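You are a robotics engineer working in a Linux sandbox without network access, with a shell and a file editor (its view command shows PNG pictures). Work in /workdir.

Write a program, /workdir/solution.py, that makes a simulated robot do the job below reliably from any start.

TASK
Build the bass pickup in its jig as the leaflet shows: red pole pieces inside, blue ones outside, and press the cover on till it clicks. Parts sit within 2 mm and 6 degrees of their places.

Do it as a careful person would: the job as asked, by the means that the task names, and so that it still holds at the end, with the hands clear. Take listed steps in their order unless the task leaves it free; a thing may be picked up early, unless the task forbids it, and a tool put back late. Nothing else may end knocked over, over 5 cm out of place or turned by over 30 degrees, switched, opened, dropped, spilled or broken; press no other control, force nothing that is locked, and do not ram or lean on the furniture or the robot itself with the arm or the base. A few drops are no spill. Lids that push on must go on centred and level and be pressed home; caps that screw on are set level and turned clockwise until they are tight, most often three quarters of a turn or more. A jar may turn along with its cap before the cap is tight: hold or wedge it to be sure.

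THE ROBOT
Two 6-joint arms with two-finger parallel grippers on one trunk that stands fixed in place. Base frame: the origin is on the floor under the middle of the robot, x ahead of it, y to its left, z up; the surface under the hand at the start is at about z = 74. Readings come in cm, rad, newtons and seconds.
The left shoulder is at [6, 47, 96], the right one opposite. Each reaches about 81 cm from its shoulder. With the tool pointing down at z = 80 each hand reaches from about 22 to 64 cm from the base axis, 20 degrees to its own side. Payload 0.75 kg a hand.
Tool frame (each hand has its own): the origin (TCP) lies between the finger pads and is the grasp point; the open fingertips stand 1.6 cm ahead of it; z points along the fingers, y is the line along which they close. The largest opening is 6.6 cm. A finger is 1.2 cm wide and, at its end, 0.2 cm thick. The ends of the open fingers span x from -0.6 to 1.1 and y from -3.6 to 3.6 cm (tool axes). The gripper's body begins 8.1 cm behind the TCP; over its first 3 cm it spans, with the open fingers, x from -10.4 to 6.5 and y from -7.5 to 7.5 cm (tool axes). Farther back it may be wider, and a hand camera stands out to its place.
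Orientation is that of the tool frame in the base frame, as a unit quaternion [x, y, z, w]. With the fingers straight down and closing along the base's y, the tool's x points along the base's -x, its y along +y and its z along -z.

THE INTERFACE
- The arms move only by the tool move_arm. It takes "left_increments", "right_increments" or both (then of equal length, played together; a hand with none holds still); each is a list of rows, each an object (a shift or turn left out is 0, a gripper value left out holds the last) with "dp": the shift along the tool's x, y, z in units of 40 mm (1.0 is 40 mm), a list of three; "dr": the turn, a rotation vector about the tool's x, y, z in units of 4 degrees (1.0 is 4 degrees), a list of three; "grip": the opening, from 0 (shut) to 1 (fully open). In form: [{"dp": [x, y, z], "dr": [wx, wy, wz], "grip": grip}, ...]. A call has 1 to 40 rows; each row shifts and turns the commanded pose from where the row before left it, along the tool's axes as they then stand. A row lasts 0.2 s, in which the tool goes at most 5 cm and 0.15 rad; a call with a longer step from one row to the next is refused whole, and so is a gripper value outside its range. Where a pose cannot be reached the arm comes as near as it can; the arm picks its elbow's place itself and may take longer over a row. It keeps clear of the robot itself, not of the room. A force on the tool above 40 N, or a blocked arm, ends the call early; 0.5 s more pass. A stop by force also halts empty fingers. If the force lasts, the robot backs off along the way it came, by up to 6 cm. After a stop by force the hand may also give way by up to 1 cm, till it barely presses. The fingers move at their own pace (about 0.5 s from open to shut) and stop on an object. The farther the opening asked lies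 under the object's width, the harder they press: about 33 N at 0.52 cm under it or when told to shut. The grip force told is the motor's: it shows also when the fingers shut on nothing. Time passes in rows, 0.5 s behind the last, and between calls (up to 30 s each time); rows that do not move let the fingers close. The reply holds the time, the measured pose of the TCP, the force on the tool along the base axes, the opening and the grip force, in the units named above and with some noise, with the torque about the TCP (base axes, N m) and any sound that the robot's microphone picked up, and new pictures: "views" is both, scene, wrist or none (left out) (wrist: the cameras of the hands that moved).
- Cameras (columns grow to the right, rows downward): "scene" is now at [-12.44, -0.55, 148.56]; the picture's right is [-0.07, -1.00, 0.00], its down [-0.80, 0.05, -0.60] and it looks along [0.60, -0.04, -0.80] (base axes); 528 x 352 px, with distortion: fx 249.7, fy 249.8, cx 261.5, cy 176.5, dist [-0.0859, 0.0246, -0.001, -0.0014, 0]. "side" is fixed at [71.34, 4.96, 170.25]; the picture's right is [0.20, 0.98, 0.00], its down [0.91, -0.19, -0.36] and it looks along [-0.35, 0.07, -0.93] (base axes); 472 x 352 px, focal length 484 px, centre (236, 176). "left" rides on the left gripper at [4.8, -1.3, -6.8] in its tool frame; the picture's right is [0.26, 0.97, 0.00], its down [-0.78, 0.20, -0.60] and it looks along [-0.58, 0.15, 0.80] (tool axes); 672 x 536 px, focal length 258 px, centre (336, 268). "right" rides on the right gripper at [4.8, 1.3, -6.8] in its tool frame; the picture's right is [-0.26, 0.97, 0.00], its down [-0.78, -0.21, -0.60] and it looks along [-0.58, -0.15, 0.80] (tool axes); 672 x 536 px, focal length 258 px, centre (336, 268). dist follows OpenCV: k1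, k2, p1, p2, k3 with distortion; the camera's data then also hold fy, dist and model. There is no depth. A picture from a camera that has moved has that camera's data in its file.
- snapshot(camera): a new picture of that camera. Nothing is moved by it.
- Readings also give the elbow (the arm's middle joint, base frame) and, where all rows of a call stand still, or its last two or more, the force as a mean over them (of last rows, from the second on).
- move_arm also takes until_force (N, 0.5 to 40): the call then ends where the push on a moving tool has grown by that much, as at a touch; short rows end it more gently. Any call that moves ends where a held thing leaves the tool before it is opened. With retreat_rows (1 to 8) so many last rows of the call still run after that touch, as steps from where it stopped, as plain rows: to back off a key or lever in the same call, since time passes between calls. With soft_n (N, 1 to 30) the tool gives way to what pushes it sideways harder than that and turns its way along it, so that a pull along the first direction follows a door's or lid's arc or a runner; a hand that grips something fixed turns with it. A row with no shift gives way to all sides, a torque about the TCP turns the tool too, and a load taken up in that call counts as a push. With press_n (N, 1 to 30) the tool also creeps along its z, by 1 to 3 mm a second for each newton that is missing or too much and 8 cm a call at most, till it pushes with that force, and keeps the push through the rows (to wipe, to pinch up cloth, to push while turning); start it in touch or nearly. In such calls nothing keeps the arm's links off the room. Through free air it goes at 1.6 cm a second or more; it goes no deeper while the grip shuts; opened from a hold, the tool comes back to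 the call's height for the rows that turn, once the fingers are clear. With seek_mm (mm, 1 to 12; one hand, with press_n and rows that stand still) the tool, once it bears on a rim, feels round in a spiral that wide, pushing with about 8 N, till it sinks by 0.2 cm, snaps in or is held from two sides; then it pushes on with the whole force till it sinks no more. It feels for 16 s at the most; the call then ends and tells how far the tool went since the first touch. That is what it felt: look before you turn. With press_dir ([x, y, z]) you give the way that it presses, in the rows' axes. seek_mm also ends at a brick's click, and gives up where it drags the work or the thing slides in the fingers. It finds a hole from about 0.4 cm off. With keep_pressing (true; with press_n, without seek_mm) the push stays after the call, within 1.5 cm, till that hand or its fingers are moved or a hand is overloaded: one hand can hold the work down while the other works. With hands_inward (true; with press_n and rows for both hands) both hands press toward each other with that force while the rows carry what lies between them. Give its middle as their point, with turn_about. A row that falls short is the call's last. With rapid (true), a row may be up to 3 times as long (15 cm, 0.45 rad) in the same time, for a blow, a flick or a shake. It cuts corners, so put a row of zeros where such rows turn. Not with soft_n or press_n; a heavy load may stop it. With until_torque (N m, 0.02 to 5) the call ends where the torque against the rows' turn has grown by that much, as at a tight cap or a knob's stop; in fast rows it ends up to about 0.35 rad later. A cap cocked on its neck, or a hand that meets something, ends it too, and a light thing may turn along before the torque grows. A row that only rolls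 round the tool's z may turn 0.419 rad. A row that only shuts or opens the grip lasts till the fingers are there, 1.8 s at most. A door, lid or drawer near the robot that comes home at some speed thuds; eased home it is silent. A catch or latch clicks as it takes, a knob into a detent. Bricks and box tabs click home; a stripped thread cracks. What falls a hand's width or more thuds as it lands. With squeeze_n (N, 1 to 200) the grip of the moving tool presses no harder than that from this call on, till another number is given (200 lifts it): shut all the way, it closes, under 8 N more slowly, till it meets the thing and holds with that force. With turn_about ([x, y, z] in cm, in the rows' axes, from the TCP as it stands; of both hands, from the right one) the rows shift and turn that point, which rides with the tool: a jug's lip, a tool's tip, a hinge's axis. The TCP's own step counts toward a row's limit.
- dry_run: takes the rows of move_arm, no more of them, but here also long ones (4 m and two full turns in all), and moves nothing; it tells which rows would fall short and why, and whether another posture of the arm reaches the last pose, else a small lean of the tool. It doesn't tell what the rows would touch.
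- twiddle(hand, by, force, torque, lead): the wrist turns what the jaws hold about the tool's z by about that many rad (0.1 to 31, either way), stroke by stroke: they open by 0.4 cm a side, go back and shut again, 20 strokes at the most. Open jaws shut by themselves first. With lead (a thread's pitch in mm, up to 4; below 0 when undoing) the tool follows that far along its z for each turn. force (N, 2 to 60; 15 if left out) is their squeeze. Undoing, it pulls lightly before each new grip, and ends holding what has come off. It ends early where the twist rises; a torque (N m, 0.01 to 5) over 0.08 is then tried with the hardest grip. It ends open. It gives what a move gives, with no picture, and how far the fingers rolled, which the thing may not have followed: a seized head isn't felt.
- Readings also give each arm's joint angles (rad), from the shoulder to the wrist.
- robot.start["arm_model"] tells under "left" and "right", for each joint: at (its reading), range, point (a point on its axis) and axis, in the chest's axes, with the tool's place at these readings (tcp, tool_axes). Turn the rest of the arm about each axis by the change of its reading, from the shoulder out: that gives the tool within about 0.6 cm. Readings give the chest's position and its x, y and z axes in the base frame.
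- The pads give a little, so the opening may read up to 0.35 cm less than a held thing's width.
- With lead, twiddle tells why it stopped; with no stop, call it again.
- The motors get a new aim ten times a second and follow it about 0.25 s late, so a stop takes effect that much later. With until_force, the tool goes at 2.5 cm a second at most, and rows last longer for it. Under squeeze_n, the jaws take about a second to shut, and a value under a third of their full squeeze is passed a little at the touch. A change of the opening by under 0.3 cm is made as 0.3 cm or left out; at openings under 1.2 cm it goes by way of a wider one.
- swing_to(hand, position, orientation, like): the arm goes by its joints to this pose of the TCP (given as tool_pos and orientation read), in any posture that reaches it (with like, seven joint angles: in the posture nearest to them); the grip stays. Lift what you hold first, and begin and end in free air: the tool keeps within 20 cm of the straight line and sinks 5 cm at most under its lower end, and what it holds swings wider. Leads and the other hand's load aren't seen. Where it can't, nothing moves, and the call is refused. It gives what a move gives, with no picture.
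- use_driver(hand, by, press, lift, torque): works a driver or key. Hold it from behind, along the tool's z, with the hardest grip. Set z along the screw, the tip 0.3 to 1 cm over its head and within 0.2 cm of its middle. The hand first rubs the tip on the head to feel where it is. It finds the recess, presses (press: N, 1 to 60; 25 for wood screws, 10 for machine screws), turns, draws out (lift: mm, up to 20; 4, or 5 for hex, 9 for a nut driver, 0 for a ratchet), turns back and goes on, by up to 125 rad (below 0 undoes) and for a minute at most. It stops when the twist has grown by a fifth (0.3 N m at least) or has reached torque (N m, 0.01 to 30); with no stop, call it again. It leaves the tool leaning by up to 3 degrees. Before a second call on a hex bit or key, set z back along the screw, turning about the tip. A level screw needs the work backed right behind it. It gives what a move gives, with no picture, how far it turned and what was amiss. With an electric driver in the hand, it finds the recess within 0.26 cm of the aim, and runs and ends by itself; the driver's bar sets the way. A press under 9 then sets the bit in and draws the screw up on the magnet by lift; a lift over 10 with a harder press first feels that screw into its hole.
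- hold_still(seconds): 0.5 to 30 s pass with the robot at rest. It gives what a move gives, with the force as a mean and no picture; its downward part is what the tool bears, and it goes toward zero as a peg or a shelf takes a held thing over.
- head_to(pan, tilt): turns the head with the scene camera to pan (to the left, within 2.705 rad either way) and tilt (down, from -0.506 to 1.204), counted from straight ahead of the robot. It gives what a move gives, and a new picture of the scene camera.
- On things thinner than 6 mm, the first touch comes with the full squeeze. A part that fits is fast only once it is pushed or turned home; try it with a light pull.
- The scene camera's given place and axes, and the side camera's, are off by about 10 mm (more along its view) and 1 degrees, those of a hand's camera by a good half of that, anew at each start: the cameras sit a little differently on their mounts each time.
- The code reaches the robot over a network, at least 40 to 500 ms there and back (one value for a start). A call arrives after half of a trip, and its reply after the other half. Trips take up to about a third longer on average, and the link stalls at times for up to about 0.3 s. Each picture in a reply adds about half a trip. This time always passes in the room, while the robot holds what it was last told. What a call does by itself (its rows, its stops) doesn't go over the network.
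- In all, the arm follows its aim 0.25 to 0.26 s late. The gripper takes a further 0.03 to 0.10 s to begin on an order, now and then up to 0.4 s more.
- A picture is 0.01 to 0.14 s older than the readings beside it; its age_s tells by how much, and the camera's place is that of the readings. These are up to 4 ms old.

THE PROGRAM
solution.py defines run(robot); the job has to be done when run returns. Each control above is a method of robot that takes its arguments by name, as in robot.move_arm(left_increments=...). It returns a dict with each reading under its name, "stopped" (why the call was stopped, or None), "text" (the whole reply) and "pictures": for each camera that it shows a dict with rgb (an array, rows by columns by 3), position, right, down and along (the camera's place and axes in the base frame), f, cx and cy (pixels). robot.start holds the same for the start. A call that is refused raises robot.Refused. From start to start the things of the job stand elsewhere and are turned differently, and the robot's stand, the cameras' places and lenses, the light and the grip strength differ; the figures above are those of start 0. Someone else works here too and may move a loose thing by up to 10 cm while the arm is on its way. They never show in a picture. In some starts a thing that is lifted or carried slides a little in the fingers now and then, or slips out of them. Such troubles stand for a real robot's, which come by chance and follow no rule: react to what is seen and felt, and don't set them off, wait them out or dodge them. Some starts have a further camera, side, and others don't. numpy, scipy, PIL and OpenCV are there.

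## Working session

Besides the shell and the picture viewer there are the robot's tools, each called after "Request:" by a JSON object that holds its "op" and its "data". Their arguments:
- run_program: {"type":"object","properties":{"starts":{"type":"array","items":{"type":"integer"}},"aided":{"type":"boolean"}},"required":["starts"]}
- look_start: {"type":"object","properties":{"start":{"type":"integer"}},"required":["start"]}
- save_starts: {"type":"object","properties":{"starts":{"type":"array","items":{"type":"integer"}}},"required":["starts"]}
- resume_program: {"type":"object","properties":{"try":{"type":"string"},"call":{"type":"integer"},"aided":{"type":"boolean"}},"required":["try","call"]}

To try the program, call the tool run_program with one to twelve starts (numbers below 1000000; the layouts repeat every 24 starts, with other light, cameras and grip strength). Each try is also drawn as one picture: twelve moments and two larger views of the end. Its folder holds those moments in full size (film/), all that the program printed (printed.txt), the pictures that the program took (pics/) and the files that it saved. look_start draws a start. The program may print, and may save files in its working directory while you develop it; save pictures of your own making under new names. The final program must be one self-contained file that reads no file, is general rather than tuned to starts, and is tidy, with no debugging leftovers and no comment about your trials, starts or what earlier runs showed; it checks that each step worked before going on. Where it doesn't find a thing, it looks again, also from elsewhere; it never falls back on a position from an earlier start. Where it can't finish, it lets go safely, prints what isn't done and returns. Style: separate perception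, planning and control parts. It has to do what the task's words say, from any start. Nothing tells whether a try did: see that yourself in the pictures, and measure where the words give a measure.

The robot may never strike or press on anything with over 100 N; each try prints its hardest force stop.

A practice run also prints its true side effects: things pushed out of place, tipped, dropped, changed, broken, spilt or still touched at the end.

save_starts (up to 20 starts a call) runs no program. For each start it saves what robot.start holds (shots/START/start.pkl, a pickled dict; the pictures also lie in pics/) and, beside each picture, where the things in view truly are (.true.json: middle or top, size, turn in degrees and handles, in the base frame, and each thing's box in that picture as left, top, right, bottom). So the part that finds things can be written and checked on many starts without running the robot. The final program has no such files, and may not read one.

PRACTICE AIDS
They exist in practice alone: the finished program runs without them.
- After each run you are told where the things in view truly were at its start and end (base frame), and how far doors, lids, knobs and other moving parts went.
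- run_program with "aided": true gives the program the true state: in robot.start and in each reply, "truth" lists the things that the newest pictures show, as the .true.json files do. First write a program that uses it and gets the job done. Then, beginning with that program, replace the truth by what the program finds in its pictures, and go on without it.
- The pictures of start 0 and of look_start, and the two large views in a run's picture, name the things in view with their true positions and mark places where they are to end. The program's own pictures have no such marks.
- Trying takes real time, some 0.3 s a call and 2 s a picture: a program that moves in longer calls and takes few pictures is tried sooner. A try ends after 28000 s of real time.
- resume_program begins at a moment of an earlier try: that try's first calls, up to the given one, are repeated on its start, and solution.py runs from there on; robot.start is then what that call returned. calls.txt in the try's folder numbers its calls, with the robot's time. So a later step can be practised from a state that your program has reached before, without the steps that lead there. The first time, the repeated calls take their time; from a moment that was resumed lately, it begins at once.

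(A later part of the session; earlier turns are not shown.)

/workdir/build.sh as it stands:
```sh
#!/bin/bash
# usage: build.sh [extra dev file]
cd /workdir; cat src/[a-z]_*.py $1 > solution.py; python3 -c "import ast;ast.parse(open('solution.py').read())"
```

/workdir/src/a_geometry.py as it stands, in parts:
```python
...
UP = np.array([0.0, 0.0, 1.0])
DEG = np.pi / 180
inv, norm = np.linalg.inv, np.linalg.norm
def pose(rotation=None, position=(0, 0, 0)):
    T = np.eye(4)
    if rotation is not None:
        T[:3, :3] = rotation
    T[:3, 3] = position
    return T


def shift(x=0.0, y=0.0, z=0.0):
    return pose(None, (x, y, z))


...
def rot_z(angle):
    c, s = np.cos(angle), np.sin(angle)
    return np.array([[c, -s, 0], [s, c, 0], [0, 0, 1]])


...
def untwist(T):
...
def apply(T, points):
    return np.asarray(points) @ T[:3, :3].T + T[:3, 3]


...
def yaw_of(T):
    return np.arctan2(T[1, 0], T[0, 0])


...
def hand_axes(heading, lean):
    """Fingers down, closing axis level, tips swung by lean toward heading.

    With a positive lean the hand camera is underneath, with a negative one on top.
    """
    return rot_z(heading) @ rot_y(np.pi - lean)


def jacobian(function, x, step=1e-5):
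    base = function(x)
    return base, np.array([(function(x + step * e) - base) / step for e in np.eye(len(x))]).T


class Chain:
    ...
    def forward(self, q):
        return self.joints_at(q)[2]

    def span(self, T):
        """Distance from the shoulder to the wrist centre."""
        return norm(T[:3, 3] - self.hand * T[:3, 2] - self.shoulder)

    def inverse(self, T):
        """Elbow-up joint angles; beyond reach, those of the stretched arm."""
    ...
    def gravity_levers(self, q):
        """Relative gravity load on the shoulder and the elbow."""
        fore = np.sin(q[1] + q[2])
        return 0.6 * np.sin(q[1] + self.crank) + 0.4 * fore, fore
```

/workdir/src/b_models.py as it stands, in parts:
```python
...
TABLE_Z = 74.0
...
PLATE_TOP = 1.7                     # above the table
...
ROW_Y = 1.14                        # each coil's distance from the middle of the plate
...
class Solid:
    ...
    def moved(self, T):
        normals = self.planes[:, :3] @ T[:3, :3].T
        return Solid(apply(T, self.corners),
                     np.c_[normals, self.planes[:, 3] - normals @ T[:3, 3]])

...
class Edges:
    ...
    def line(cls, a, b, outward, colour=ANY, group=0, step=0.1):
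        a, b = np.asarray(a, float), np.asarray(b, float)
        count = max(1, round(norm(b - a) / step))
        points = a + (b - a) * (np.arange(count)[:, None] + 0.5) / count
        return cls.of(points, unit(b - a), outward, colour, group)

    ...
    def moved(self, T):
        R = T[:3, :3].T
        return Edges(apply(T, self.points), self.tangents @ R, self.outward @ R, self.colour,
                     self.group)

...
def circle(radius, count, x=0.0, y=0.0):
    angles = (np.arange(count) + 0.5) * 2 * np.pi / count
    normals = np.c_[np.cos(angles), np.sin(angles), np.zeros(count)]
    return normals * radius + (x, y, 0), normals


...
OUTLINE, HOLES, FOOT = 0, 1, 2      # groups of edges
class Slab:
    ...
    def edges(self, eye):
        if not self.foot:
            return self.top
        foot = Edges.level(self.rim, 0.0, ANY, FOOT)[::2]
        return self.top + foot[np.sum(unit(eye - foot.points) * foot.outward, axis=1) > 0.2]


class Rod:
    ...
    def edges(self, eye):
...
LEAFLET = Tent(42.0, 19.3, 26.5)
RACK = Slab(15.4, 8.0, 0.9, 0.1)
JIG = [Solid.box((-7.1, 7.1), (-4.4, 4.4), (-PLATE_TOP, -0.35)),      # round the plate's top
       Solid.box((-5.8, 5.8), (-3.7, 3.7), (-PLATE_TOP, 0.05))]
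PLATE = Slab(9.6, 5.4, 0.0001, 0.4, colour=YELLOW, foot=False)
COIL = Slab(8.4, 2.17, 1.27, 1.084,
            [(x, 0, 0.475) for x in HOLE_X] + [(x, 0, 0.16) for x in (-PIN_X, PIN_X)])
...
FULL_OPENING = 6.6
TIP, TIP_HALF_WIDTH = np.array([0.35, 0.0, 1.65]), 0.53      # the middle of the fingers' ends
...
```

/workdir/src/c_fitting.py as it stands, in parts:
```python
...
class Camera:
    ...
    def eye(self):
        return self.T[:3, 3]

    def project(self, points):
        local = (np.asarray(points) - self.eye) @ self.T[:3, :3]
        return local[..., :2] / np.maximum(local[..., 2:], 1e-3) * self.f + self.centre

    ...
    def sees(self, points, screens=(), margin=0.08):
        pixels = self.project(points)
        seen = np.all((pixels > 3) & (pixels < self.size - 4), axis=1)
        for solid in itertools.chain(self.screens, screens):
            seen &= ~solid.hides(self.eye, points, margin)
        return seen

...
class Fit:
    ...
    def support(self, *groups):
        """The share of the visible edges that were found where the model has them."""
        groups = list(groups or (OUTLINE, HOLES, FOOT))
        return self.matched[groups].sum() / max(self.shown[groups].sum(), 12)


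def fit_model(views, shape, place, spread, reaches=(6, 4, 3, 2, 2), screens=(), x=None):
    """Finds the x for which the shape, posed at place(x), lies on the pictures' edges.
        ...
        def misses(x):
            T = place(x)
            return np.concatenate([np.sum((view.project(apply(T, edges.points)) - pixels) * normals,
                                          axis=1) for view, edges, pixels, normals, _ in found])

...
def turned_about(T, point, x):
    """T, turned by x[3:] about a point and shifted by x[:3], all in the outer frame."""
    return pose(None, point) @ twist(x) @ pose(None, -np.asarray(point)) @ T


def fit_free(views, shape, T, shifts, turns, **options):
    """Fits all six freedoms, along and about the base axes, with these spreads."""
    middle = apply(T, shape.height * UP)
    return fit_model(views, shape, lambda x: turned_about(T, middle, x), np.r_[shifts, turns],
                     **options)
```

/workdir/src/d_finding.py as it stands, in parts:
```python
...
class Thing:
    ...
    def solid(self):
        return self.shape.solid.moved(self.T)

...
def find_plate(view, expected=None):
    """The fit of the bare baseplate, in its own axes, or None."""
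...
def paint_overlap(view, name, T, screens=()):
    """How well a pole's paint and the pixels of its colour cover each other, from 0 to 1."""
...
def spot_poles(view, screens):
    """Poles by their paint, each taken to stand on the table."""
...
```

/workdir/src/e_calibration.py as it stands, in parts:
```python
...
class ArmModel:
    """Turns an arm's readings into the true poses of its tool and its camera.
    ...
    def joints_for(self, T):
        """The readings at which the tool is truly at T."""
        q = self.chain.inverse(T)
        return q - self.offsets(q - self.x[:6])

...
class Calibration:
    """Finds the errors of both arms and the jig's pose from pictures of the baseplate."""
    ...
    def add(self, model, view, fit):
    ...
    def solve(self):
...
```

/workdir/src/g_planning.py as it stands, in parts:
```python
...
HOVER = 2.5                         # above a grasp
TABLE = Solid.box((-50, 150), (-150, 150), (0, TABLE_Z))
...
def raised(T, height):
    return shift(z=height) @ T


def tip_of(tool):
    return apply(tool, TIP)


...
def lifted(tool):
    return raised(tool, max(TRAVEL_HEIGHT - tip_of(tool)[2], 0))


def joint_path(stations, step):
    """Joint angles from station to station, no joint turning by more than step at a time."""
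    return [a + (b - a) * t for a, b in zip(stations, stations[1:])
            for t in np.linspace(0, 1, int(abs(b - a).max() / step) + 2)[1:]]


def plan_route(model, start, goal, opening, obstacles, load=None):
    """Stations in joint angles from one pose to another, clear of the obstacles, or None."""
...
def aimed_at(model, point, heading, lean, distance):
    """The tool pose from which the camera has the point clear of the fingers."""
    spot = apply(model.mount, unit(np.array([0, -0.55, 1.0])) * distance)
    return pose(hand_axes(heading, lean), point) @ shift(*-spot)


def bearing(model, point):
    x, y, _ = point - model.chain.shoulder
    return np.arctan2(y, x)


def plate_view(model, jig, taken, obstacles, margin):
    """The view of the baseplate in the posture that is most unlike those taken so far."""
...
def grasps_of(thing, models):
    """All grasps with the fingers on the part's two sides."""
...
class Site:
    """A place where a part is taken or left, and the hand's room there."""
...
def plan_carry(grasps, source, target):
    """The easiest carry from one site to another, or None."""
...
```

View /workdir/pics/a.png

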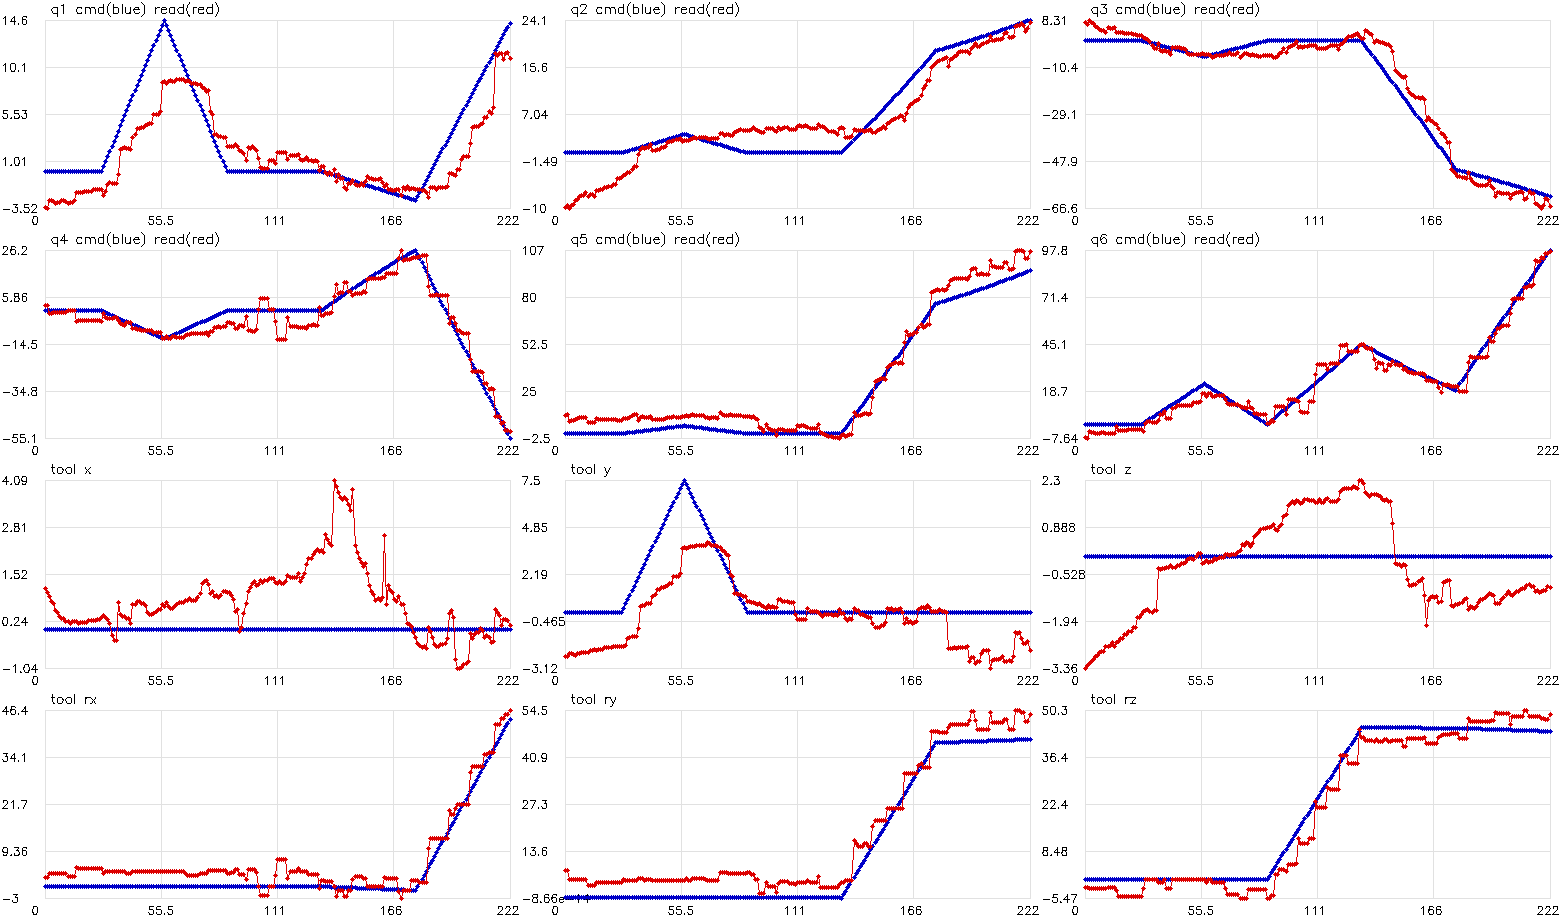

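```bash
cd /workdir && cat > src/h_control.py <<'E'

# ======================================================================================
# Control
# ======================================================================================


class Trouble(Exception):
    """A step did not work out."""


class Arm:
    """Moves one arm so that its tool truly gets where it is sent.

    A joint rests while its command lies within a band round its reading. The command is
    therefore put at the band's edge, on the side to which the joint is to turn.
    """

    def __init__(self, robot, side):
        self.robot, self.side = robot, side
        self.model = ArmModel(robot.start, side)
        self.chain = self.model.chain
        self.command = self.chain.at_start
        self.drift = np.zeros(6)        # of the bands' middles from where they are expected
        self.note(robot.start)

    def note(self, reply):
        self.reply = reply
        turn = Rotation.from_quat(reply[self.side + "_orientation"]).as_matrix()
        self.q = self.chain.inverse(pose(turn, reply[self.side + "_tool_pos"]))
        self.opening = reply[self.side + "_gripper_width"]

    @property
    def tool(self):
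        return self.model.tool(self.q)

    def band(self, q):
        """The middle and half the width of each joint's band."""
        lever = self.chain.gravity_levers(q)[0]
        return (np.array([0, 16 - 30 * lever, 2, 0, -2, 0]) / 1000,
                np.array([3, 6 + 11 * abs(lever), 6, 2, 3, 2]) / 1000)

    def row_to(self, T):
        step, self.command = untwist(inv(self.command) @ T), T
        return {"dp": (step[:3] / 4).tolist(), "dr": (step[3:] / (4 * DEG)).round(6).tolist()}

    def rows_to(self, aim):
        """Rows that take the command to these joint angles."""
        start = self.chain.inverse(self.command)
        way = norm((self.chain.forward(aim) - self.command)[:3, 3])
        count = int(max(way / 3.5, abs(aim - start).sum() / 0.14)) + 1
        return [self.row_to(self.chain.forward(q)) for q in np.linspace(start, aim, count + 1)[1:]]

    def send(self, rows, **options):
        for first in range(0, len(rows), 40):
            self.note(self.robot.move_arm(**{self.side + "_increments": rows[first:first + 40]},
                                          **options))
            if self.reply["stopped"]:
                self.command = self.chain.forward(self.q)
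                raise Trouble(f"the {self.side} arm was stopped: {self.reply['stopped']}")

    def follow(self, path, opening=None, **options):
        """Runs through a list of joint readings, taking up each joint's slack first."""
        rows, here, sense = [], self.q, np.zeros(6)

        def aim(q):
            middle, half = self.band(q)
            return q + middle + half * sense

        for q in path:
            last, sense = sense, np.where(abs(q - here) > 0.002, np.sign(q - here), sense)
            if sense[1] != last[1]:
                rows += self.rows_to(aim(here))
            rows += self.rows_to(aim(q))
            here = q
        if opening is not None:
            rows[0]["grip"] = float(np.clip(opening / FULL_OPENING, 0, 1))
        self.drift = np.zeros(6)
        self.send(rows + [{"dp": [0, 0, 0]}], **options)

    def straight(self, start, goal, step):
        """Joint readings along a straight line."""
        count = int(norm((goal - start)[:3, 3]) / step) + 1
        middle = tip_of(start)
        change = np.r_[tip_of(goal) - middle, untwist(goal @ inv(start))[3:]]
        return [self.model.joints_for(turned_about(start, middle, change * t))
                for t in np.linspace(0, 1, count + 1)[1:]]

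    def slide(self, goal, step=0.4):
        self.follow(self.straight(self.tool, goal, step))

    def travel(self, goal, obstacles, opening=None, load=None):
        """Goes up, across and down to the goal."""
        widest = max(self.opening, opening or 0)
        stations = plan_route(self.model, self.tool, goal, widest, obstacles, load)
        if stations is None:
            raise Trouble(f"no free way for the {self.side} hand")
        self.follow(self.straight(self.tool, lifted(self.tool), 1.0) + joint_path(stations, 0.05)
                    + self.straight(lifted(goal), goal, 0.6), opening)

    def push(self, way, step=0.15, **options):
        """Shifts the command without turning it."""
        count = int(norm(way) / step) + 1
        self.send([self.row_to(shift(*np.divide(way, count)) @ self.command) for _ in range(count)],
                  **options)

    def nudge(self, held, goal, gain=0.8):
        """One small correction that brings a pose, given in tool axes, toward the goal.

        What counts most is its place on the level; joints are not reversed for the rest.
        """
        def error(q):
            T = self.model.tool(q) @ held
            return np.r_[(T - goal)[:3, 3], untwist(T @ inv(goal))[3:]] / (
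                0.02, 0.02, 0.12, 0.012, 0.012, 0.006)

        middle, half = self.band(self.q)
        half = 0.7 * half
        lead = self.chain.inverse(self.command) - self.q - middle
        self.drift = np.clip(self.drift, lead - half, lead + half)
        lead -= self.drift
        miss, J = jacobian(error, self.q)
        best = None
        for moving in itertools.product((0, 1), repeat=6):
            K = J * moving
            turn = -np.linalg.solve(K.T @ K + np.eye(6) / 0.02 ** 2, K.T @ miss)
            slack = (np.sign(turn) * half - lead) * moving
            cost = norm(miss + K @ turn) ** 2 + norm(turn / 0.02) ** 2 + norm(slack / 0.012) ** 2
            if best is None or cost < best[0]:
                best = cost, gain * turn + slack
        self.send(self.rows_to(self.chain.inverse(self.command) + best[1]))

    def lower(self, held, goal, pace=0.1):
        """Brings a pose, given in tool axes, down the plumb line onto the goal."""
        for _ in range(30):
            height = (self.tool @ held - goal)[2, 3]
            if height < pace / 2:
                break
            self.nudge(held, raised(goal, height - np.clip(0.35 * height, pace, 0.5)))
        return (self.tool @ held - goal)[:3, 3]

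    def grip(self, opening, **options):
        self.send([{"grip": float(np.clip(opening / FULL_OPENING, 0, 1))}], **options)

    def look(self):
        picture = self.robot.snapshot(camera=self.side)["pictures"][self.side]
        view = self.model.view(picture, self.opening)
        self.q = view.q
        return view
E
cat > exp2.py <<'E'

import pickle
LOG=[]
def run(robot):
    np.set_printoptions(precision=1,suppress=True,linewidth=200)
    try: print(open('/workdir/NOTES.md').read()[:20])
    except Exception as e: print(e)
    a=Arm(robot,'left');rng=np.random.default_rng(1)
    f=a.nudge;o=[]
    def nudge(h,g):
        f(h,g);o.append((a.tool@h-g)[:3,3]*10);LOG.append((a.command,a.reply,g))
    a.nudge=nudge
    for hd,ln,p in((110,-28,(52,5,80)),(150,-30,(52,3,80)),(90,-36,(52,1,80)),(-45,32,(52,0,80)),(120,-25,(40,20,80)),(110,-34,(52,5,80)),(150,-36,(52,3,80)),(90,-42,(52,1,80))):
        G=pose(hand_axes(hd*DEG,ln*DEG),(p[0],p[1],82));g=pose(None,tip_of(G));h=inv(G)@g;a.travel(raised(G,2.5),[TABLE]);o.clear()
        e=a.lower(h,g)
        print('%.1f'%a.chain.span(G),' '.join('%.1f/%.1f'%(norm(e[:2]),e[2]) for e in o),'rot',untwist(a.tool@inv(G))[3:]/DEG)
    pickle.dump(LOG,open('log.pkl','wb'))
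E
./build.sh exp2.py
```

```text
(no output)
```

Request:
{"op": "run_program", "data": {"starts": [1], "aided": true}}

```text
start 1: the program ran to its end; ended at 189 s after 97 calls; force stops 0; side effects: none; picture: runs/012_start1/film.png
truly, at the start (base frame, cm): cream coil middle [57.0, -5.4, 74.6], turned -166.0 degrees; black coil middle [42.7, 5.3, 74.6], turned -32.0 degrees; tall red pole piece middle [46.0, 26.8, 75.0], turned 119.0 degrees; tall red pole piece middle [59.0, 13.8, 75.0], turned 132.0 degrees; tall red pole piece middle [62.4, 14.9, 75.0], turned 92.0 degrees; tall red pole piece middle [42.4, 15.2, 75.0], turned 145.0 degrees; short blue pole piece middle [29.3, 10.3, 74.9], turned -142.0 degrees; short blue pole piece middle [42.6, 42.7, 74.9], turned -43.0 degrees; short blue pole piece middle [36.0, 16.2, 74.9], turned -151.0 degrees; short blue pole piece middle [59.6, 27.6, 74.9], turned -18.0 degrees; pickup cover middle [52.4, -18.7, 74.9], turned -110.0 degrees; pickup baseplate middle [52.0, 10.0, 76.0], turned -90.0 degrees
truly, at the end (base frame, cm): cream coil middle [57.0, -5.4, 74.6], turned -166.0 degrees; black coil middle [42.7, 5.3, 74.6], turned -32.0 degrees; tall red pole piece middle [46.0, 26.8, 75.0], turned 119.0 degrees; tall red pole piece middle [59.0, 13.8, 75.0], turned 132.0 degrees; tall red pole piece middle [62.4, 14.9, 75.0], turned 92.0 degrees; tall red pole piece middle [42.4, 15.2, 75.0], turned 145.0 degrees; short blue pole piece middle [29.3, 10.3, 74.9], turned -142.0 degrees; short blue pole piece middle [42.6, 42.7, 74.9], turned -43.0 degrees; short blue pole piece middle [36.0, 16.2, 74.9], turned -151.0 degrees; short blue pole piece middle [59.6, 27.6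, 74.9], turned -18.0 degrees; pickup cover middle [52.4, -18.7, 74.9], turned -110.0 degrees; pickup baseplate middle [52.0, 10.0, 76.0], turned -90.0 degrees; pickup leaflet middle [78.3, 3.8, 87.3], turned -97.0 degrees
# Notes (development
54.3 3.0/4.5 0.8/0.3 0.6/-0.4 0.5/1.2 0.6/0.2 0.3/1.1 0.6/-0.8 2.0/-4.2 rot [0.6 0.9 0.2]
54.1 1.7/3.7 0.1/1.3 0.1/4.6 0.5/2.7 0.5/0.8 0.6/0.2 0.5/-0.4 1.2/-1.9 0.4/-0.5 0.3/-0.4 rot [ 0.2  0.2 -0.2]
57.4 2.3/4.1 3.1/-3.7 0.3/1.7 0.7/-1.8 1.7/2.3 0.8/-0.1 0.6/0.4 1.6/-2.7 0.7/-1.5 1.1/-2.6 rot [0.6 0.7 0.2]
55.3 0.9/4.1 0.9/1.9 1.2/2.0 2.0/1.8 2.5/-0.6 0.6/1.6 1.0/0.9 1.7/2.1 1.0/-1.5 1.1/-2.5 rot [ 0.4  0.4 -0.1]
36.0 1.3/4.3 0.6/0.1 1.6/0.0 1.1/0.9 1.0/0.8 0.7/0.2 0.7/-0.3 1.2/0.3 0.7/0.1 1.0/-0.4 rot [ 0.8  0.1 -0.1]
52.7 0.9/2.4 1.1/1.0 2.3/2.9 1.2/0.2 0.5/0.4 0.6/0.1 1.2/-1.8 1.2/-1.6 rot [0.8 0.6 0.1]
52.4 2.3/5.9 0.6/0.9 1.7/3.9 2.0/3.7 0.2/1.9 0.7/-0.3 1.7/-1.1 0.5/-0.2 1.2/1.5 0.3/-0.4 1.2/-0.4 0.7/-0.8 rot [-0.2  0.2 -0.1]
56.4 3.2/3.0 1.2/-2.6 2.1/-2.3 2.2/-3.7 1.9/-0.6 0.7/-2.1 1.7/2.8 1.6/0.2 1.7/-1.5 1.2/1.0 0.5/-1.2 rot [ 0.2 -0.1  0.3]
```

```bash
cd /workdir && cat > src/f_bench.py <<'E'

# ======================================================================================
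# Perception: the state of the bench
# ======================================================================================


def measure_loose(views, thing, screens):
    """The fit of a thing that stands on the table near where it is thought to be, or None."""
    T = thing.T
    if thing.is_pole:
        spots = [spot.T[:3, 3] for spot in spot_poles(views[-1], screens) if spot.name == thing.name]
        place = min(spots, key=lambda spot: norm(spot - T[:3, 3]), default=None)
        if place is not None and norm(place - T[:3, 3]) < 1.2:
            T = pose(T[:3, :3], place)
        fit = fit_model(views, thing.shape, lambda x: shift(*x) @ T, (0.3, 0.3, 0.08),
                        (4, 3, 2, 2), screens)
        found = paint_overlap(views[-1], thing.name, fit.T, screens) > 0.6
    else:
        fit = fit_free(views, thing.shape, T, (0.5, 0.5, 0.15), (0.008, 0.008, 0.1),
                       reaches=(10, 6, 4, 3, 2, 2), screens=screens)
        found = fit.support(HOLES) > 0.5
    return fit if found and fit.support(OUTLINE) > 0.5 else None


def measure_held(view, shape, held):
    """The fit of a part in the fingers; its pose is about held, in tool axes."""
    return fit_model([view], shape, lambda x: view.tool @ turned_about(held, TIP, x),
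                     (0.15, 0.08, 0.15, 0.008, 0.03, 0.012), (8, 5, 3, 2, 2))


class Bench:
    """What stands on the table, as far as it is known."""

    def __init__(self):
        self.calibration = Calibration()
        self.leaflet = self.rack = None
        self.loose, self.fitted = [], []

    @property
    def jig(self):
        return self.calibration.jig

    def fixtures(self):
        if self.jig is None:
            return []
        leaflet = self.jig @ shift(0, 7, -PLATE_TOP) if self.leaflet is None else self.leaflet
        rack = [] if self.rack is None else [RACK.solid.moved(self.rack)]
        return [LEAFLET.solid.moved(leaflet)] + rack + [solid.moved(self.jig) for solid in JIG]

    def screens(self, but=None):
        return self.fixtures() + [thing.solid for thing in self.loose + self.fitted
                                  if thing is not but]

    def obstacles(self, but=None):
        return [TABLE] + self.screens(but)
E
cat > devlib.py <<'E'

import pickle,json,glob,os,time
np.set_printoptions(precision=2,suppress=True,linewidth=220,floatmode='fixed')
NAMES={'tall red pole piece':'red pole','short blue pole piece':'blue pole','pickup cover':'cover','black coil':'black coil','cream coil':'cream coil'}
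class Counting:
    def __init__(s,robot,n=0): s.r=robot;s.n=n;s.start=robot.start;s.Refused=robot.Refused;s.log=[]
    def __getattr__(s,k):
        f=getattr(s.r,k)
        def g(**kw):
            s.n+=1;r=f(**kw)
            s.log.append((s.n,k,kw,{a:b for a,b in r.items() if a not in('pictures','text')}));return r
        return g
def bgr(p): return np.ascontiguousarray(np.clip(p['rgb'] if isinstance(p,dict) else p.rgb,0,255).astype(np.uint8)[...,::-1])
def gam(i,g=0.55): return (255*(i/255.)**g).astype(np.uint8)
def overlay(v,items,size=330,pad=12,g=.7,text='',screens=()):
    U=[]
    for sh,T in items:
        e=sh.edges(apply(inv(T),v.eye));P=apply(T,e.points);U.append((v.project(P),v.sees(P,screens)))
    u=np.clip(U[0][0],0,v.size);c=(u.min(0)+u.max(0))/2;s=size/(np.ptp(u,axis=0).max()+2*pad)
    A=np.array([[s,0,size/2-s*c[0]],[0,s,size/2-s*c[1]]]);im=gam(cv2.warpAffine(bgr(v),A,(size,size),flags=cv2.INTER_CUBIC),g)
    for k,(u,ok) in enumerate(U):
        for p in (u[ok]-c)*s+size/2: cv2.circle(im,(int(p[0]*16),int(p[1]*16)),14,[(0,255,0),(255,255,0),(255,0,255)][min(k,2)],-1,cv2.LINE_AA,4)
    cv2.putText(im,text,(3,14),0,.45,(0,255,255));return im
SHEET=[]
def sheet(name='sheet.png',cols=5):
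    if SHEET:
        n=-len(SHEET)%cols;L=SHEET+[SHEET[0]*0]*n
        cv2.imwrite(name,np.vstack([np.hstack(L[i:i+cols]) for i in range(0,len(L),cols)]))
def save_state(robot,start,arms,bench,tag,**extra):
    pickle.dump(dict(n=robot.n,start=start,arms={k:(a.model.x,a.command,a.drift,a.reply) for k,a in arms.items()},jig=bench.jig,leaflet=bench.leaflet,rack=bench.rack,
      loose=[(t.name,t.T) for t in bench.loose],fitted=[(t.name,t.T) for t in bench.fitted],**extra),open('state_%s.pkl'%tag,'wb'));print('checkpoint',tag,robot.n)
def load_state(robot,path):
    S=pickle.load(open(path,'rb'));robot=Counting(robot,S['n']);robot.start=S['start']
    arms={k:Arm(robot,k) for k in S['arms']};b=Bench()
    for k,a in arms.items(): a.model.x,a.command,a.drift,r=S['arms'][k];a.note(r)
    b.calibration.jig,b.leaflet,b.rack=S['jig'],S['leaflet'],S['rack'];b.loose=[Thing(*t) for t in S['loose']];b.fitted=[Thing(*t) for t in S['fitted']]
    return robot,arms,b,S
def truth_of(layout):
    out={}
    for f in glob.glob('/workdir/shots/%d/pics/*.true.json'%layout):
        for t in json.load(open(f))['things']: out[(t['name'],tuple(t['centre']))]=t
    return list(out.values())
def fill_bench(b,layout):
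    for t in truth_of(layout):
        T=pose(rot_z(t['yaw']*DEG),(*t['centre'][:2],TABLE_Z))
        if t['name'] in NAMES: b.loose.append(Thing(NAMES[t['name']],T))
        if 'leaflet' in t['name']: b.leaflet=T@shift(0,-9.65,0)
E
cat > exp3.py <<'E'
def park(a,b):
    sg=1 if a.side=='left' else -1
    a.travel(pose(hand_axes(-sg*.3,0),(30,sg*42,100)),b.obstacles())
def calibrate(a,b):
    cal=b.calibration;taken=[];views=[]
    for k in range(9):
        if cal.jig is None:
            p=np.array([52,5,75.]);T=aimed_at(a.model,p,bearing(a.model,p)+.3,25*DEG,30)
        else: T=plate_view(a.model,cal.jig,taken,b.obstacles(),6 if k<3 else 3)
        a.travel(T,b.obstacles(),FULL_OPENING);v=a.look();taken.append(v.q)
        f=find_plate(v,cal.jig)
        if f is not None: cal.add(a.model,v,f)
    print(a.model.x[:6]/DEG,cal.jig[:3,3],yaw_of(cal.jig)/DEG,norm(cal.misses(cal.jig),axis=1))
def run(robot):
    start=robot.start;robot=Counting(robot)
    arms={s:Arm(robot,s) for s in('left','right')};b=Bench()
    park(arms['right'],b);fill_bench(b,1)
    calibrate(arms['left'],b);b.rack=b.jig@shift(-18.5,-.7,-PLATE_TOP)
    save_state(robot,start,arms,b,'cal')
E
cat devlib.py exp3.py > dev.py; ./build.sh dev.py
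```

```text
(no output)
```

Request:
{"op": "run_program", "data": {"starts": [1], "aided": true}}

```text
start 1: the program ran to its end; ended at 134 s after 29 calls; force stops 0; side effects: none; picture: runs/013_start1/film.png
truly, at the start (base frame, cm): cream coil middle [57.0, -5.4, 74.6], turned -166.0 degrees; black coil middle [42.7, 5.3, 74.6], turned -32.0 degrees; tall red pole piece middle [46.0, 26.8, 75.0], turned 119.0 degrees; tall red pole piece middle [59.0, 13.8, 75.0], turned 132.0 degrees; tall red pole piece middle [62.4, 14.9, 75.0], turned 92.0 degrees; tall red pole piece middle [42.4, 15.2, 75.0], turned 145.0 degrees; short blue pole piece middle [29.3, 10.3, 74.9], turned -142.0 degrees; short blue pole piece middle [42.6, 42.7, 74.9], turned -43.0 degrees; short blue pole piece middle [36.0, 16.2, 74.9], turned -151.0 degrees; short blue pole piece middle [59.6, 27.6, 74.9], turned -18.0 degrees; pickup cover middle [52.4, -18.7, 74.9], turned -110.0 degrees; pickup baseplate middle [52.0, 10.0, 76.0], turned -90.0 degrees
truly, at the end (base frame, cm): cream coil middle [57.0, -5.4, 74.6], turned -166.0 degrees; black coil middle [42.7, 5.3, 74.6], turned -32.0 degrees; tall red pole piece middle [59.0, 13.8, 75.0], turned 132.0 degrees; tall red pole piece middle [62.4, 14.9, 75.0], turned 92.0 degrees; tall red pole piece middle [42.4, 15.2, 75.0], turned 145.0 degrees; short blue pole piece middle [59.6, 27.6, 74.9], turned -18.0 degrees; pickup cover middle [52.4, -18.7, 74.9], turned -110.0 degrees; pickup baseplate middle [52.0, 10.0, 76.0], turned -90.0 degrees; pickup leaflet middle [78.3, 3.8, 87.3], turned -97.0 degrees; red scrap tray middle [46.0, -51.8, 75.4], turned -90.0 degrees; thumb nut middle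 [45.7, -67.2, 88.2], turned -90.0 degrees; silver-topped valve middle [45.7, -72.6, 81.1], turned -90.0 degrees; valve cage middle [45.7, -75.0, 82.6], turned -90.0 degrees; silver-topped valve middle [45.7, -77.4, 81.1], turned -90.0 degrees; amplifier chassis middle [48.0, -75.0, 81.3], turned -90.0 degrees
[-0.00  0.56 -0.24  2.22  2.22 -1.86] [51.96 10.69 75.70] -89.31714612208917 [3.94 1.75 0.93 1.44 1.66 1.65 2.70 4.08 1.83]
checkpoint cal 29
```

```bash
cd /workdir && cat >> devlib.py <<'E'
def rel(T,S): 
    e=untwist(inv(S)@T);return 'mm %s deg %s'%(e[:3]*10,e[3:]/DEG)
E
cat > explib.py <<'E'
def park(a,b):
    sg=1 if a.side=='left' else -1
    a.travel(pose(hand_axes(-sg*.3,0),(30,sg*42,100)),b.obstacles())
def pick(a,b,thing,seat,grasps=None):
    sh=thing.shape;t0=time.time()
    c=plan_carry(grasps or list(grasps_of(thing,[a.model])),Site(thing.T,sh,b.obstacles(thing),1.6),Site(seat,sh,b.obstacles(thing),.55))
    G=c.source@c.grasp.tool;print(thing.name,'plan %.1fs cost %.1f lean %.0f'%(time.time()-t0,c.cost,np.arcsin(c.grasp.tool[0,2])/DEG),'span %.1f %.1f'%(a.chain.span(G),a.chain.span(c.target@c.grasp.tool)))
    thing.T=c.source
    a.travel(lifted(G),b.obstacles(),sh.width+1.6);vs=[a.look()]
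    f=measure_loose(vs,thing,b.screens(thing));print(' first',rel(f.T,thing.T),f.support());thing.T=f.T;SHEET.append(overlay(vs[-1],[(sh,f.T)],text='first'))
    a.slide(raised(thing.T@c.grasp.tool,HOVER));vs.append(a.look())
    f=measure_loose(vs,thing,b.screens(thing));print(' second',rel(f.T,thing.T),f.support());thing.T=f.T;SHEET.append(overlay(vs[-1],[(sh,f.T)],text='hover'))
    e=a.lower(inv(c.grasp.tool),thing.T,.2);print(' lowered',e*10)
    a.grip(0);held=inv(a.tool)@thing.T;print(' width',a.opening,a.reply[a.side+'_finger_force'],'held',held[:3,3])
    held=inv(c.grasp.tool);held[[0,2],3]=(inv(a.tool)@thing.T)[[0,2],3]
    b.loose.remove(thing);a.slide(lifted(a.tool))
    v=a.look();f=measure_held(v,sh,held);print(' in hand',rel(inv(v.tool)@f.T,held),f.support(),a.opening);SHEET.append(overlay(v,[(sh,f.T)],text='held'))
    return inv(v.tool)@f.T,c.target
def trace(a,held,seat,tag=''):
    e=untwist(a.tool@held@inv(seat))[3:]/DEG
    print('   ',tag,(a.tool@held-seat)[:3,3]*10,e,'F',np.array(a.reply[a.side+'_contact_force']),'t',a.reply['time_s'])
E
cat > exp3.py <<'E'
def run(robot):
  robot,arms,b,S=load_state(robot,'/workdir/runs/013_start1/state_cal.pkl');a=arms['left']
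  try:
    M=b.jig@inv(pose(rot_z(-np.pi/2),(52,10,75.7)))
    for t in b.loose: t.T=M@t.T
    b.leaflet=M@b.leaflet
    th=[t for t in b.loose if t.name=='black coil'][0]
    held,seat=pick(a,b,th,b.jig@shift(0,ROW_Y,0))
    a.travel(raised(seat,2.6)@inv(held),b.obstacles(),load=apply(held,COIL.solid.corners))
    v=a.look();f=measure_held(v,COIL,held);print(' in hand',rel(inv(v.tool)@f.T,held),f.support());held=inv(v.tool)@f.T
    scr=[COIL.solid.moved(f.T)]
    p=fit_free([v],PLATE,b.jig,(.1,.1,.1),(.005,.005,.005),screens=scr);print(' plate',rel(p.T,b.jig),p.support(),p.shown);SHEET.append(overlay(v,[(PLATE,p.T),(COIL,f.T)],text='seat',screens=scr))
    seat=p.T@inv(b.jig)@seat
    save_state(robot,S['start'],arms,b,'hover',held=held,seat=seat)
    a.lower(held,raised(seat,1.05));trace(a,held,seat)
    for i in range(8):
        a.push(-.15*UP);trace(a,held,seat)
    v=a.look();f=measure_held(v,COIL,held);print(' in hand',rel(inv(v.tool)@f.T,held),f.support());SHEET.append(overlay(v,[(PLATE,p.T),(COIL,f.T)],text='down',screens=scr))
  finally: sheet()
E
cat devlib.py explib.py exp3.py > dev.py; ./build.sh dev.py
```

```text
(no output)
```

Request:
{"op": "resume_program", "data": {"try": "013_start1", "call": 29, "aided": true}}

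```text
start 1: the program crashed; ended at 134 s after 0 calls; force stops 0; side effects: none; picture: runs/014_start1/film.png
truly, at the start (base frame, cm): cream coil middle [57.0, -5.4, 74.6], turned -166.0 degrees; black coil middle [42.7, 5.3, 74.6], turned -32.0 degrees; tall red pole piece middle [46.0, 26.8, 75.0], turned 119.0 degrees; tall red pole piece middle [59.0, 13.8, 75.0], turned 132.0 degrees; tall red pole piece middle [62.4, 14.9, 75.0], turned 92.0 degrees; tall red pole piece middle [42.4, 15.2, 75.0], turned 145.0 degrees; short blue pole piece middle [29.3, 10.3, 74.9], turned -142.0 degrees; short blue pole piece middle [42.6, 42.7, 74.9], turned -43.0 degrees; short blue pole piece middle [36.0, 16.2, 74.9], turned -151.0 degrees; short blue pole piece middle [59.6, 27.6, 74.9], turned -18.0 degrees; pickup cover middle [52.4, -18.7, 74.9], turned -110.0 degrees; pickup baseplate middle [52.0, 10.0, 76.0], turned -90.0 degrees
truly, at the end (base frame, cm): cream coil middle [57.0, -5.4, 74.6], turned -166.0 degrees; black coil middle [42.7, 5.3, 74.6], turned -32.0 degrees; tall red pole piece middle [59.0, 13.8, 75.0], turned 132.0 degrees; tall red pole piece middle [62.4, 14.9, 75.0], turned 92.0 degrees; tall red pole piece middle [42.4, 15.2, 75.0], turned 145.0 degrees; short blue pole piece middle [59.6, 27.6, 74.9], turned -18.0 degrees; pickup cover middle [52.4, -18.7, 74.9], turned -110.0 degrees; pickup baseplate middle [52.0, 10.0, 76.0], turned -90.0 degrees; pickup leaflet middle [78.3, 3.8, 87.3], turned -97.0 degrees; red scrap tray middle [46.0, -51.8, 75.4], turned -90.0 degrees; thumb nut middle [45.7, -67.2, 88.2], turned -90.0 degrees; silver-topped valve middle [45.7, -72.6, 81.1], turned -90.0 degrees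; valve cage middle [45.7, -75.0, 82.6], turned -90.0 degrees; silver-topped valve middle [45.7, -77.4, 81.1], turned -90.0 degrees; amplifier chassis middle [48.0, -75.0, 81.3], turned -90.0 degrees
Traceback (most recent call last):
  File "solution.py", line 1297, in run
    b.leaflet=M@b.leaflet
              ~^~~~~~~~~~
ValueError: matmul: Input operand 1 does not have enough dimensions (has 0, gufunc core with signature (n?,k),(k,m?)->(n?,m?) requires 1)
```

```bash
cd /workdir && sed -i 's/b.leaflet=M@b.leaflet/b.leaflet=M@pose(rot_z(-97*DEG),(78.3,3.8,74))@shift(0,-9.65,0)/' exp3.py && cat devlib.py explib.py exp3.py > dev.py; ./build.sh dev.py
```

```text
(no output)
```

Request:
{"op": "resume_program", "data": {"try": "013_start1", "call": 29, "aided": true}}

```text
start 1: the program ran to its end; ended at 197 s after 30 calls; force stops 0; side effects: pk black is still touched; picture: runs/015_start1/film.png
truly, at the start (base frame, cm): cream coil middle [57.0, -5.4, 74.6], turned -166.0 degrees; black coil middle [42.7, 5.3, 74.6], turned -32.0 degrees; tall red pole piece middle [46.0, 26.8, 75.0], turned 119.0 degrees; tall red pole piece middle [59.0, 13.8, 75.0], turned 132.0 degrees; tall red pole piece middle [62.4, 14.9, 75.0], turned 92.0 degrees; tall red pole piece middle [42.4, 15.2, 75.0], turned 145.0 degrees; short blue pole piece middle [29.3, 10.3, 74.9], turned -142.0 degrees; short blue pole piece middle [42.6, 42.7, 74.9], turned -43.0 degrees; short blue pole piece middle [36.0, 16.2, 74.9], turned -151.0 degrees; short blue pole piece middle [59.6, 27.6, 74.9], turned -18.0 degrees; pickup cover middle [52.4, -18.7, 74.9], turned -110.0 degrees; pickup baseplate middle [52.0, 10.0, 76.0], turned -90.0 degrees
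truly, at the end (base frame, cm): cream coil middle [57.0, -5.4, 74.6], turned -166.0 degrees; black coil middle [53.2, 10.0, 76.4], turned -90.0 degrees; tall red pole piece middle [46.0, 26.8, 75.0], turned 119.0 degrees; tall red pole piece middle [59.0, 13.8, 75.0], turned 132.0 degrees; tall red pole piece middle [62.4, 14.9, 75.0], turned 92.0 degrees; tall red pole piece middle [42.4, 15.2, 75.0], turned 145.0 degrees; short blue pole piece middle [36.0, 16.2, 74.9], turned -151.0 degrees; pickup cover middle [52.4, -18.7, 74.9], turned -110.0 degrees; pickup baseplate middle [52.0, 10.0, 76.0], turned -90.0 degrees; pickup leaflet middle [78.3, 3.8, 87.3], turned -97.0 degrees; red scrap tray middle [46.0, -51.8, 75.4], turned -90.0 degrees; thumb nut middle [45.7, -67.2, 88.2], turned -90.0 degrees; silver-topped valve middle [45.7, -72.6, 81.1], turned -90.0 degrees; valve cage middle [45.7, -75.0, 82.6], turned -90.0 degrees; silver-topped valve middle [45.7, -77.4, 81.1], turned -90.0 degrees; amplifier chassis middle [48.0, -75.0, 81.3], turned -90.0 degrees
black coil plan 0.1s cost 1.0 lean -21 span 47.5 54.9
 first mm [-0.16 -0.41  0.71] deg [ 0.17  0.43 -0.24] 0.9102418686370306
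 second mm [ 0.26 -0.02  0.22] deg [0.21 0.70 0.12] 0.859009481422566
 lowered [-0.71  0.81 -2.54]
 width 2.08 29.7 held [0.23 0.07 2.23]
 in hand mm [ 0.80  0.03 -1.22] deg [0.26 0.56 0.28] 0.8881522437901189 2.08
 in hand mm [ 0.10  0.05 -0.33] deg [-0.07 -0.26 -0.01] 0.9234739636109345
 plate mm [-0.15 -0.14  0.36] deg [-0.02 -0.07 -0.04] 0.9079277712277014 [68.00  0.00  0.00]
checkpoint hover 45
     [-0.72  0.08 10.43] [ 0.23 -0.07 -0.05] F [ 3.50 -1.60  1.90] t 188.4
     [-0.36  0.06 10.12] [ 0.22 -0.23 -0.03] F [ 0.50 -0.10  3.70] t 189.4
     [-0.17  0.15  8.92] [ 0.24 -0.21  0.05] F [0.60 0.00 3.30] t 190.4
     [-0.30  0.33  7.33] [ 0.23 -0.21  0.04] F [ 1.00 -1.20  3.60] t 191.4
     [-0.15  0.30  6.82] [ 0.21 -0.38 -0.02] F [0.50 0.00 3.40] t 192.5
     [-0.18  0.08  4.93] [ 0.20 -0.38 -0.03] F [ 2.50 -1.40  3.00] t 193.5
     [-1.09  0.64  1.05] [ 0.30  0.02 -0.18] F [-0.60  1.10  3.30] t 194.6
     [-0.76  0.16  0.66] [ 0.02 -0.23 -0.24] F [ 2.30 -1.30  3.70] t 195.7
     [-0.67 -0.15 -0.64] [ 0.02 -0.23 -0.24] F [-1.50  0.80  3.90] t 196.7
 in hand mm [ 0.01  0.04 -0.07] deg [-0.03 -0.18  0.06] 0.8842635269170402
```

View /workdir/runs/015_start1/sheet.png

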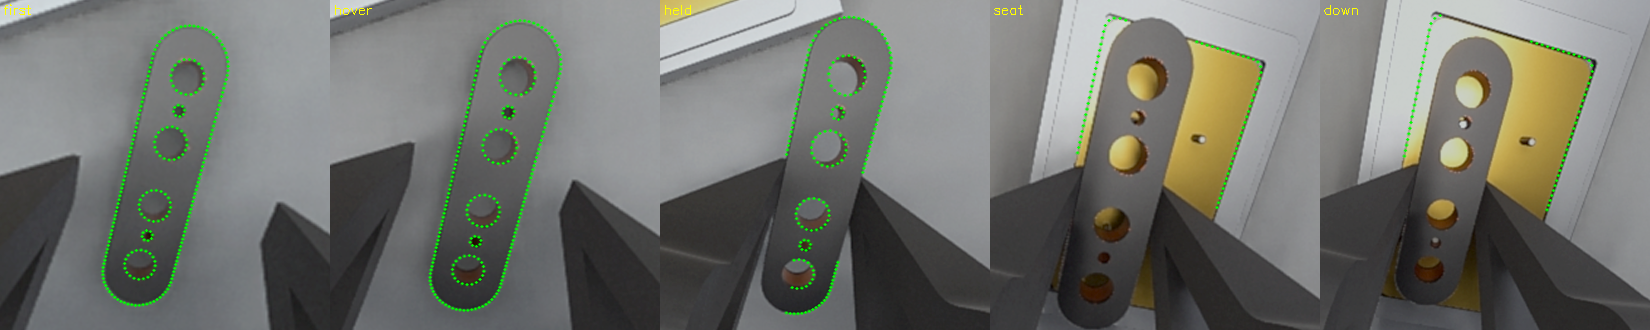

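```bash
cd /workdir && cat >> explib.py <<'E'
def probe(a,held,seat,sh,off,entry,n=8):
    a.slide(raised(seat,entry+1.6)@shift(*off,0)@inv(held))
    a.lower(held,raised(seat,entry+.2)@shift(*off,0));o=[]
    for i in range(n+1):
        if i: a.push(-.15*UP)
        e=(inv(seat)@a.tool@held)[:3,3]*10;o.append('%.1f,%.1f,%.1f'%tuple(e))
    print(off,' | '.join(o),'F',np.array(a.reply[a.side+'_contact_force']))
def recheck(a,held,sh,text=''):
    v=a.look();f=measure_held(v,sh,held);print('   in hand',rel(inv(v.tool)@f.T,held),'%.2f'%f.support());SHEET.append(overlay(v,[(sh,f.T)],text=text,pad=30));return inv(v.tool)@f.T
E
cat > exp3.py <<'E'
def run(robot):
  robot,arms,b,S=load_state(robot,'/workdir/runs/015_start1/state_hover.pkl');a=arms['left'];held,seat=S['held'],S['seat']
  try:
    for off in((0,.1),(0,-.1),(.1,0),(0,.18),(.18,0),(0,-.25)):
        probe(a,held,seat,COIL,off,.9);held=recheck(a,held,COIL,str(off))
        a.push(2.5*UP,.3)
    a.slide(raised(seat,2.5)@shift(0,.25,0)@inv(held));a.lower(held,raised(seat,1.1)@shift(0,.25,0));trace(a,held,seat)
    r=robot.move_arm(left_increments=[{"dp":[0,0,0]}]*3,press_n=6,seek_mm=4,press_dir=(-a.command[2,:3]).tolist());a.note(r);print(r['stopped'],r['text'][:300],r['text'][-400:]);trace(a,held,seat)
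    held=recheck(a,held,COIL,'seek')
    for i in range(3): a.note(robot.move_arm(left_increments=[{"dp":[0,0,0]}]));trace(a,held,seat)
  finally: sheet()
E
cat devlib.py explib.py exp3.py > dev.py; ./build.sh dev.py; sed -n '28,32p;44,47p' runs/015_start1/calls.txt
```

```text
28 133.6 s move_arm
29 133.7 s snapshot
30 142.5 s move_arm
31 149.4 s move_arm
32 149.5 s snapshot
44 184.1 s move_arm
45 184.2 s snapshot
46 185.1 s move_arm
47 185.9 s move_arm
```

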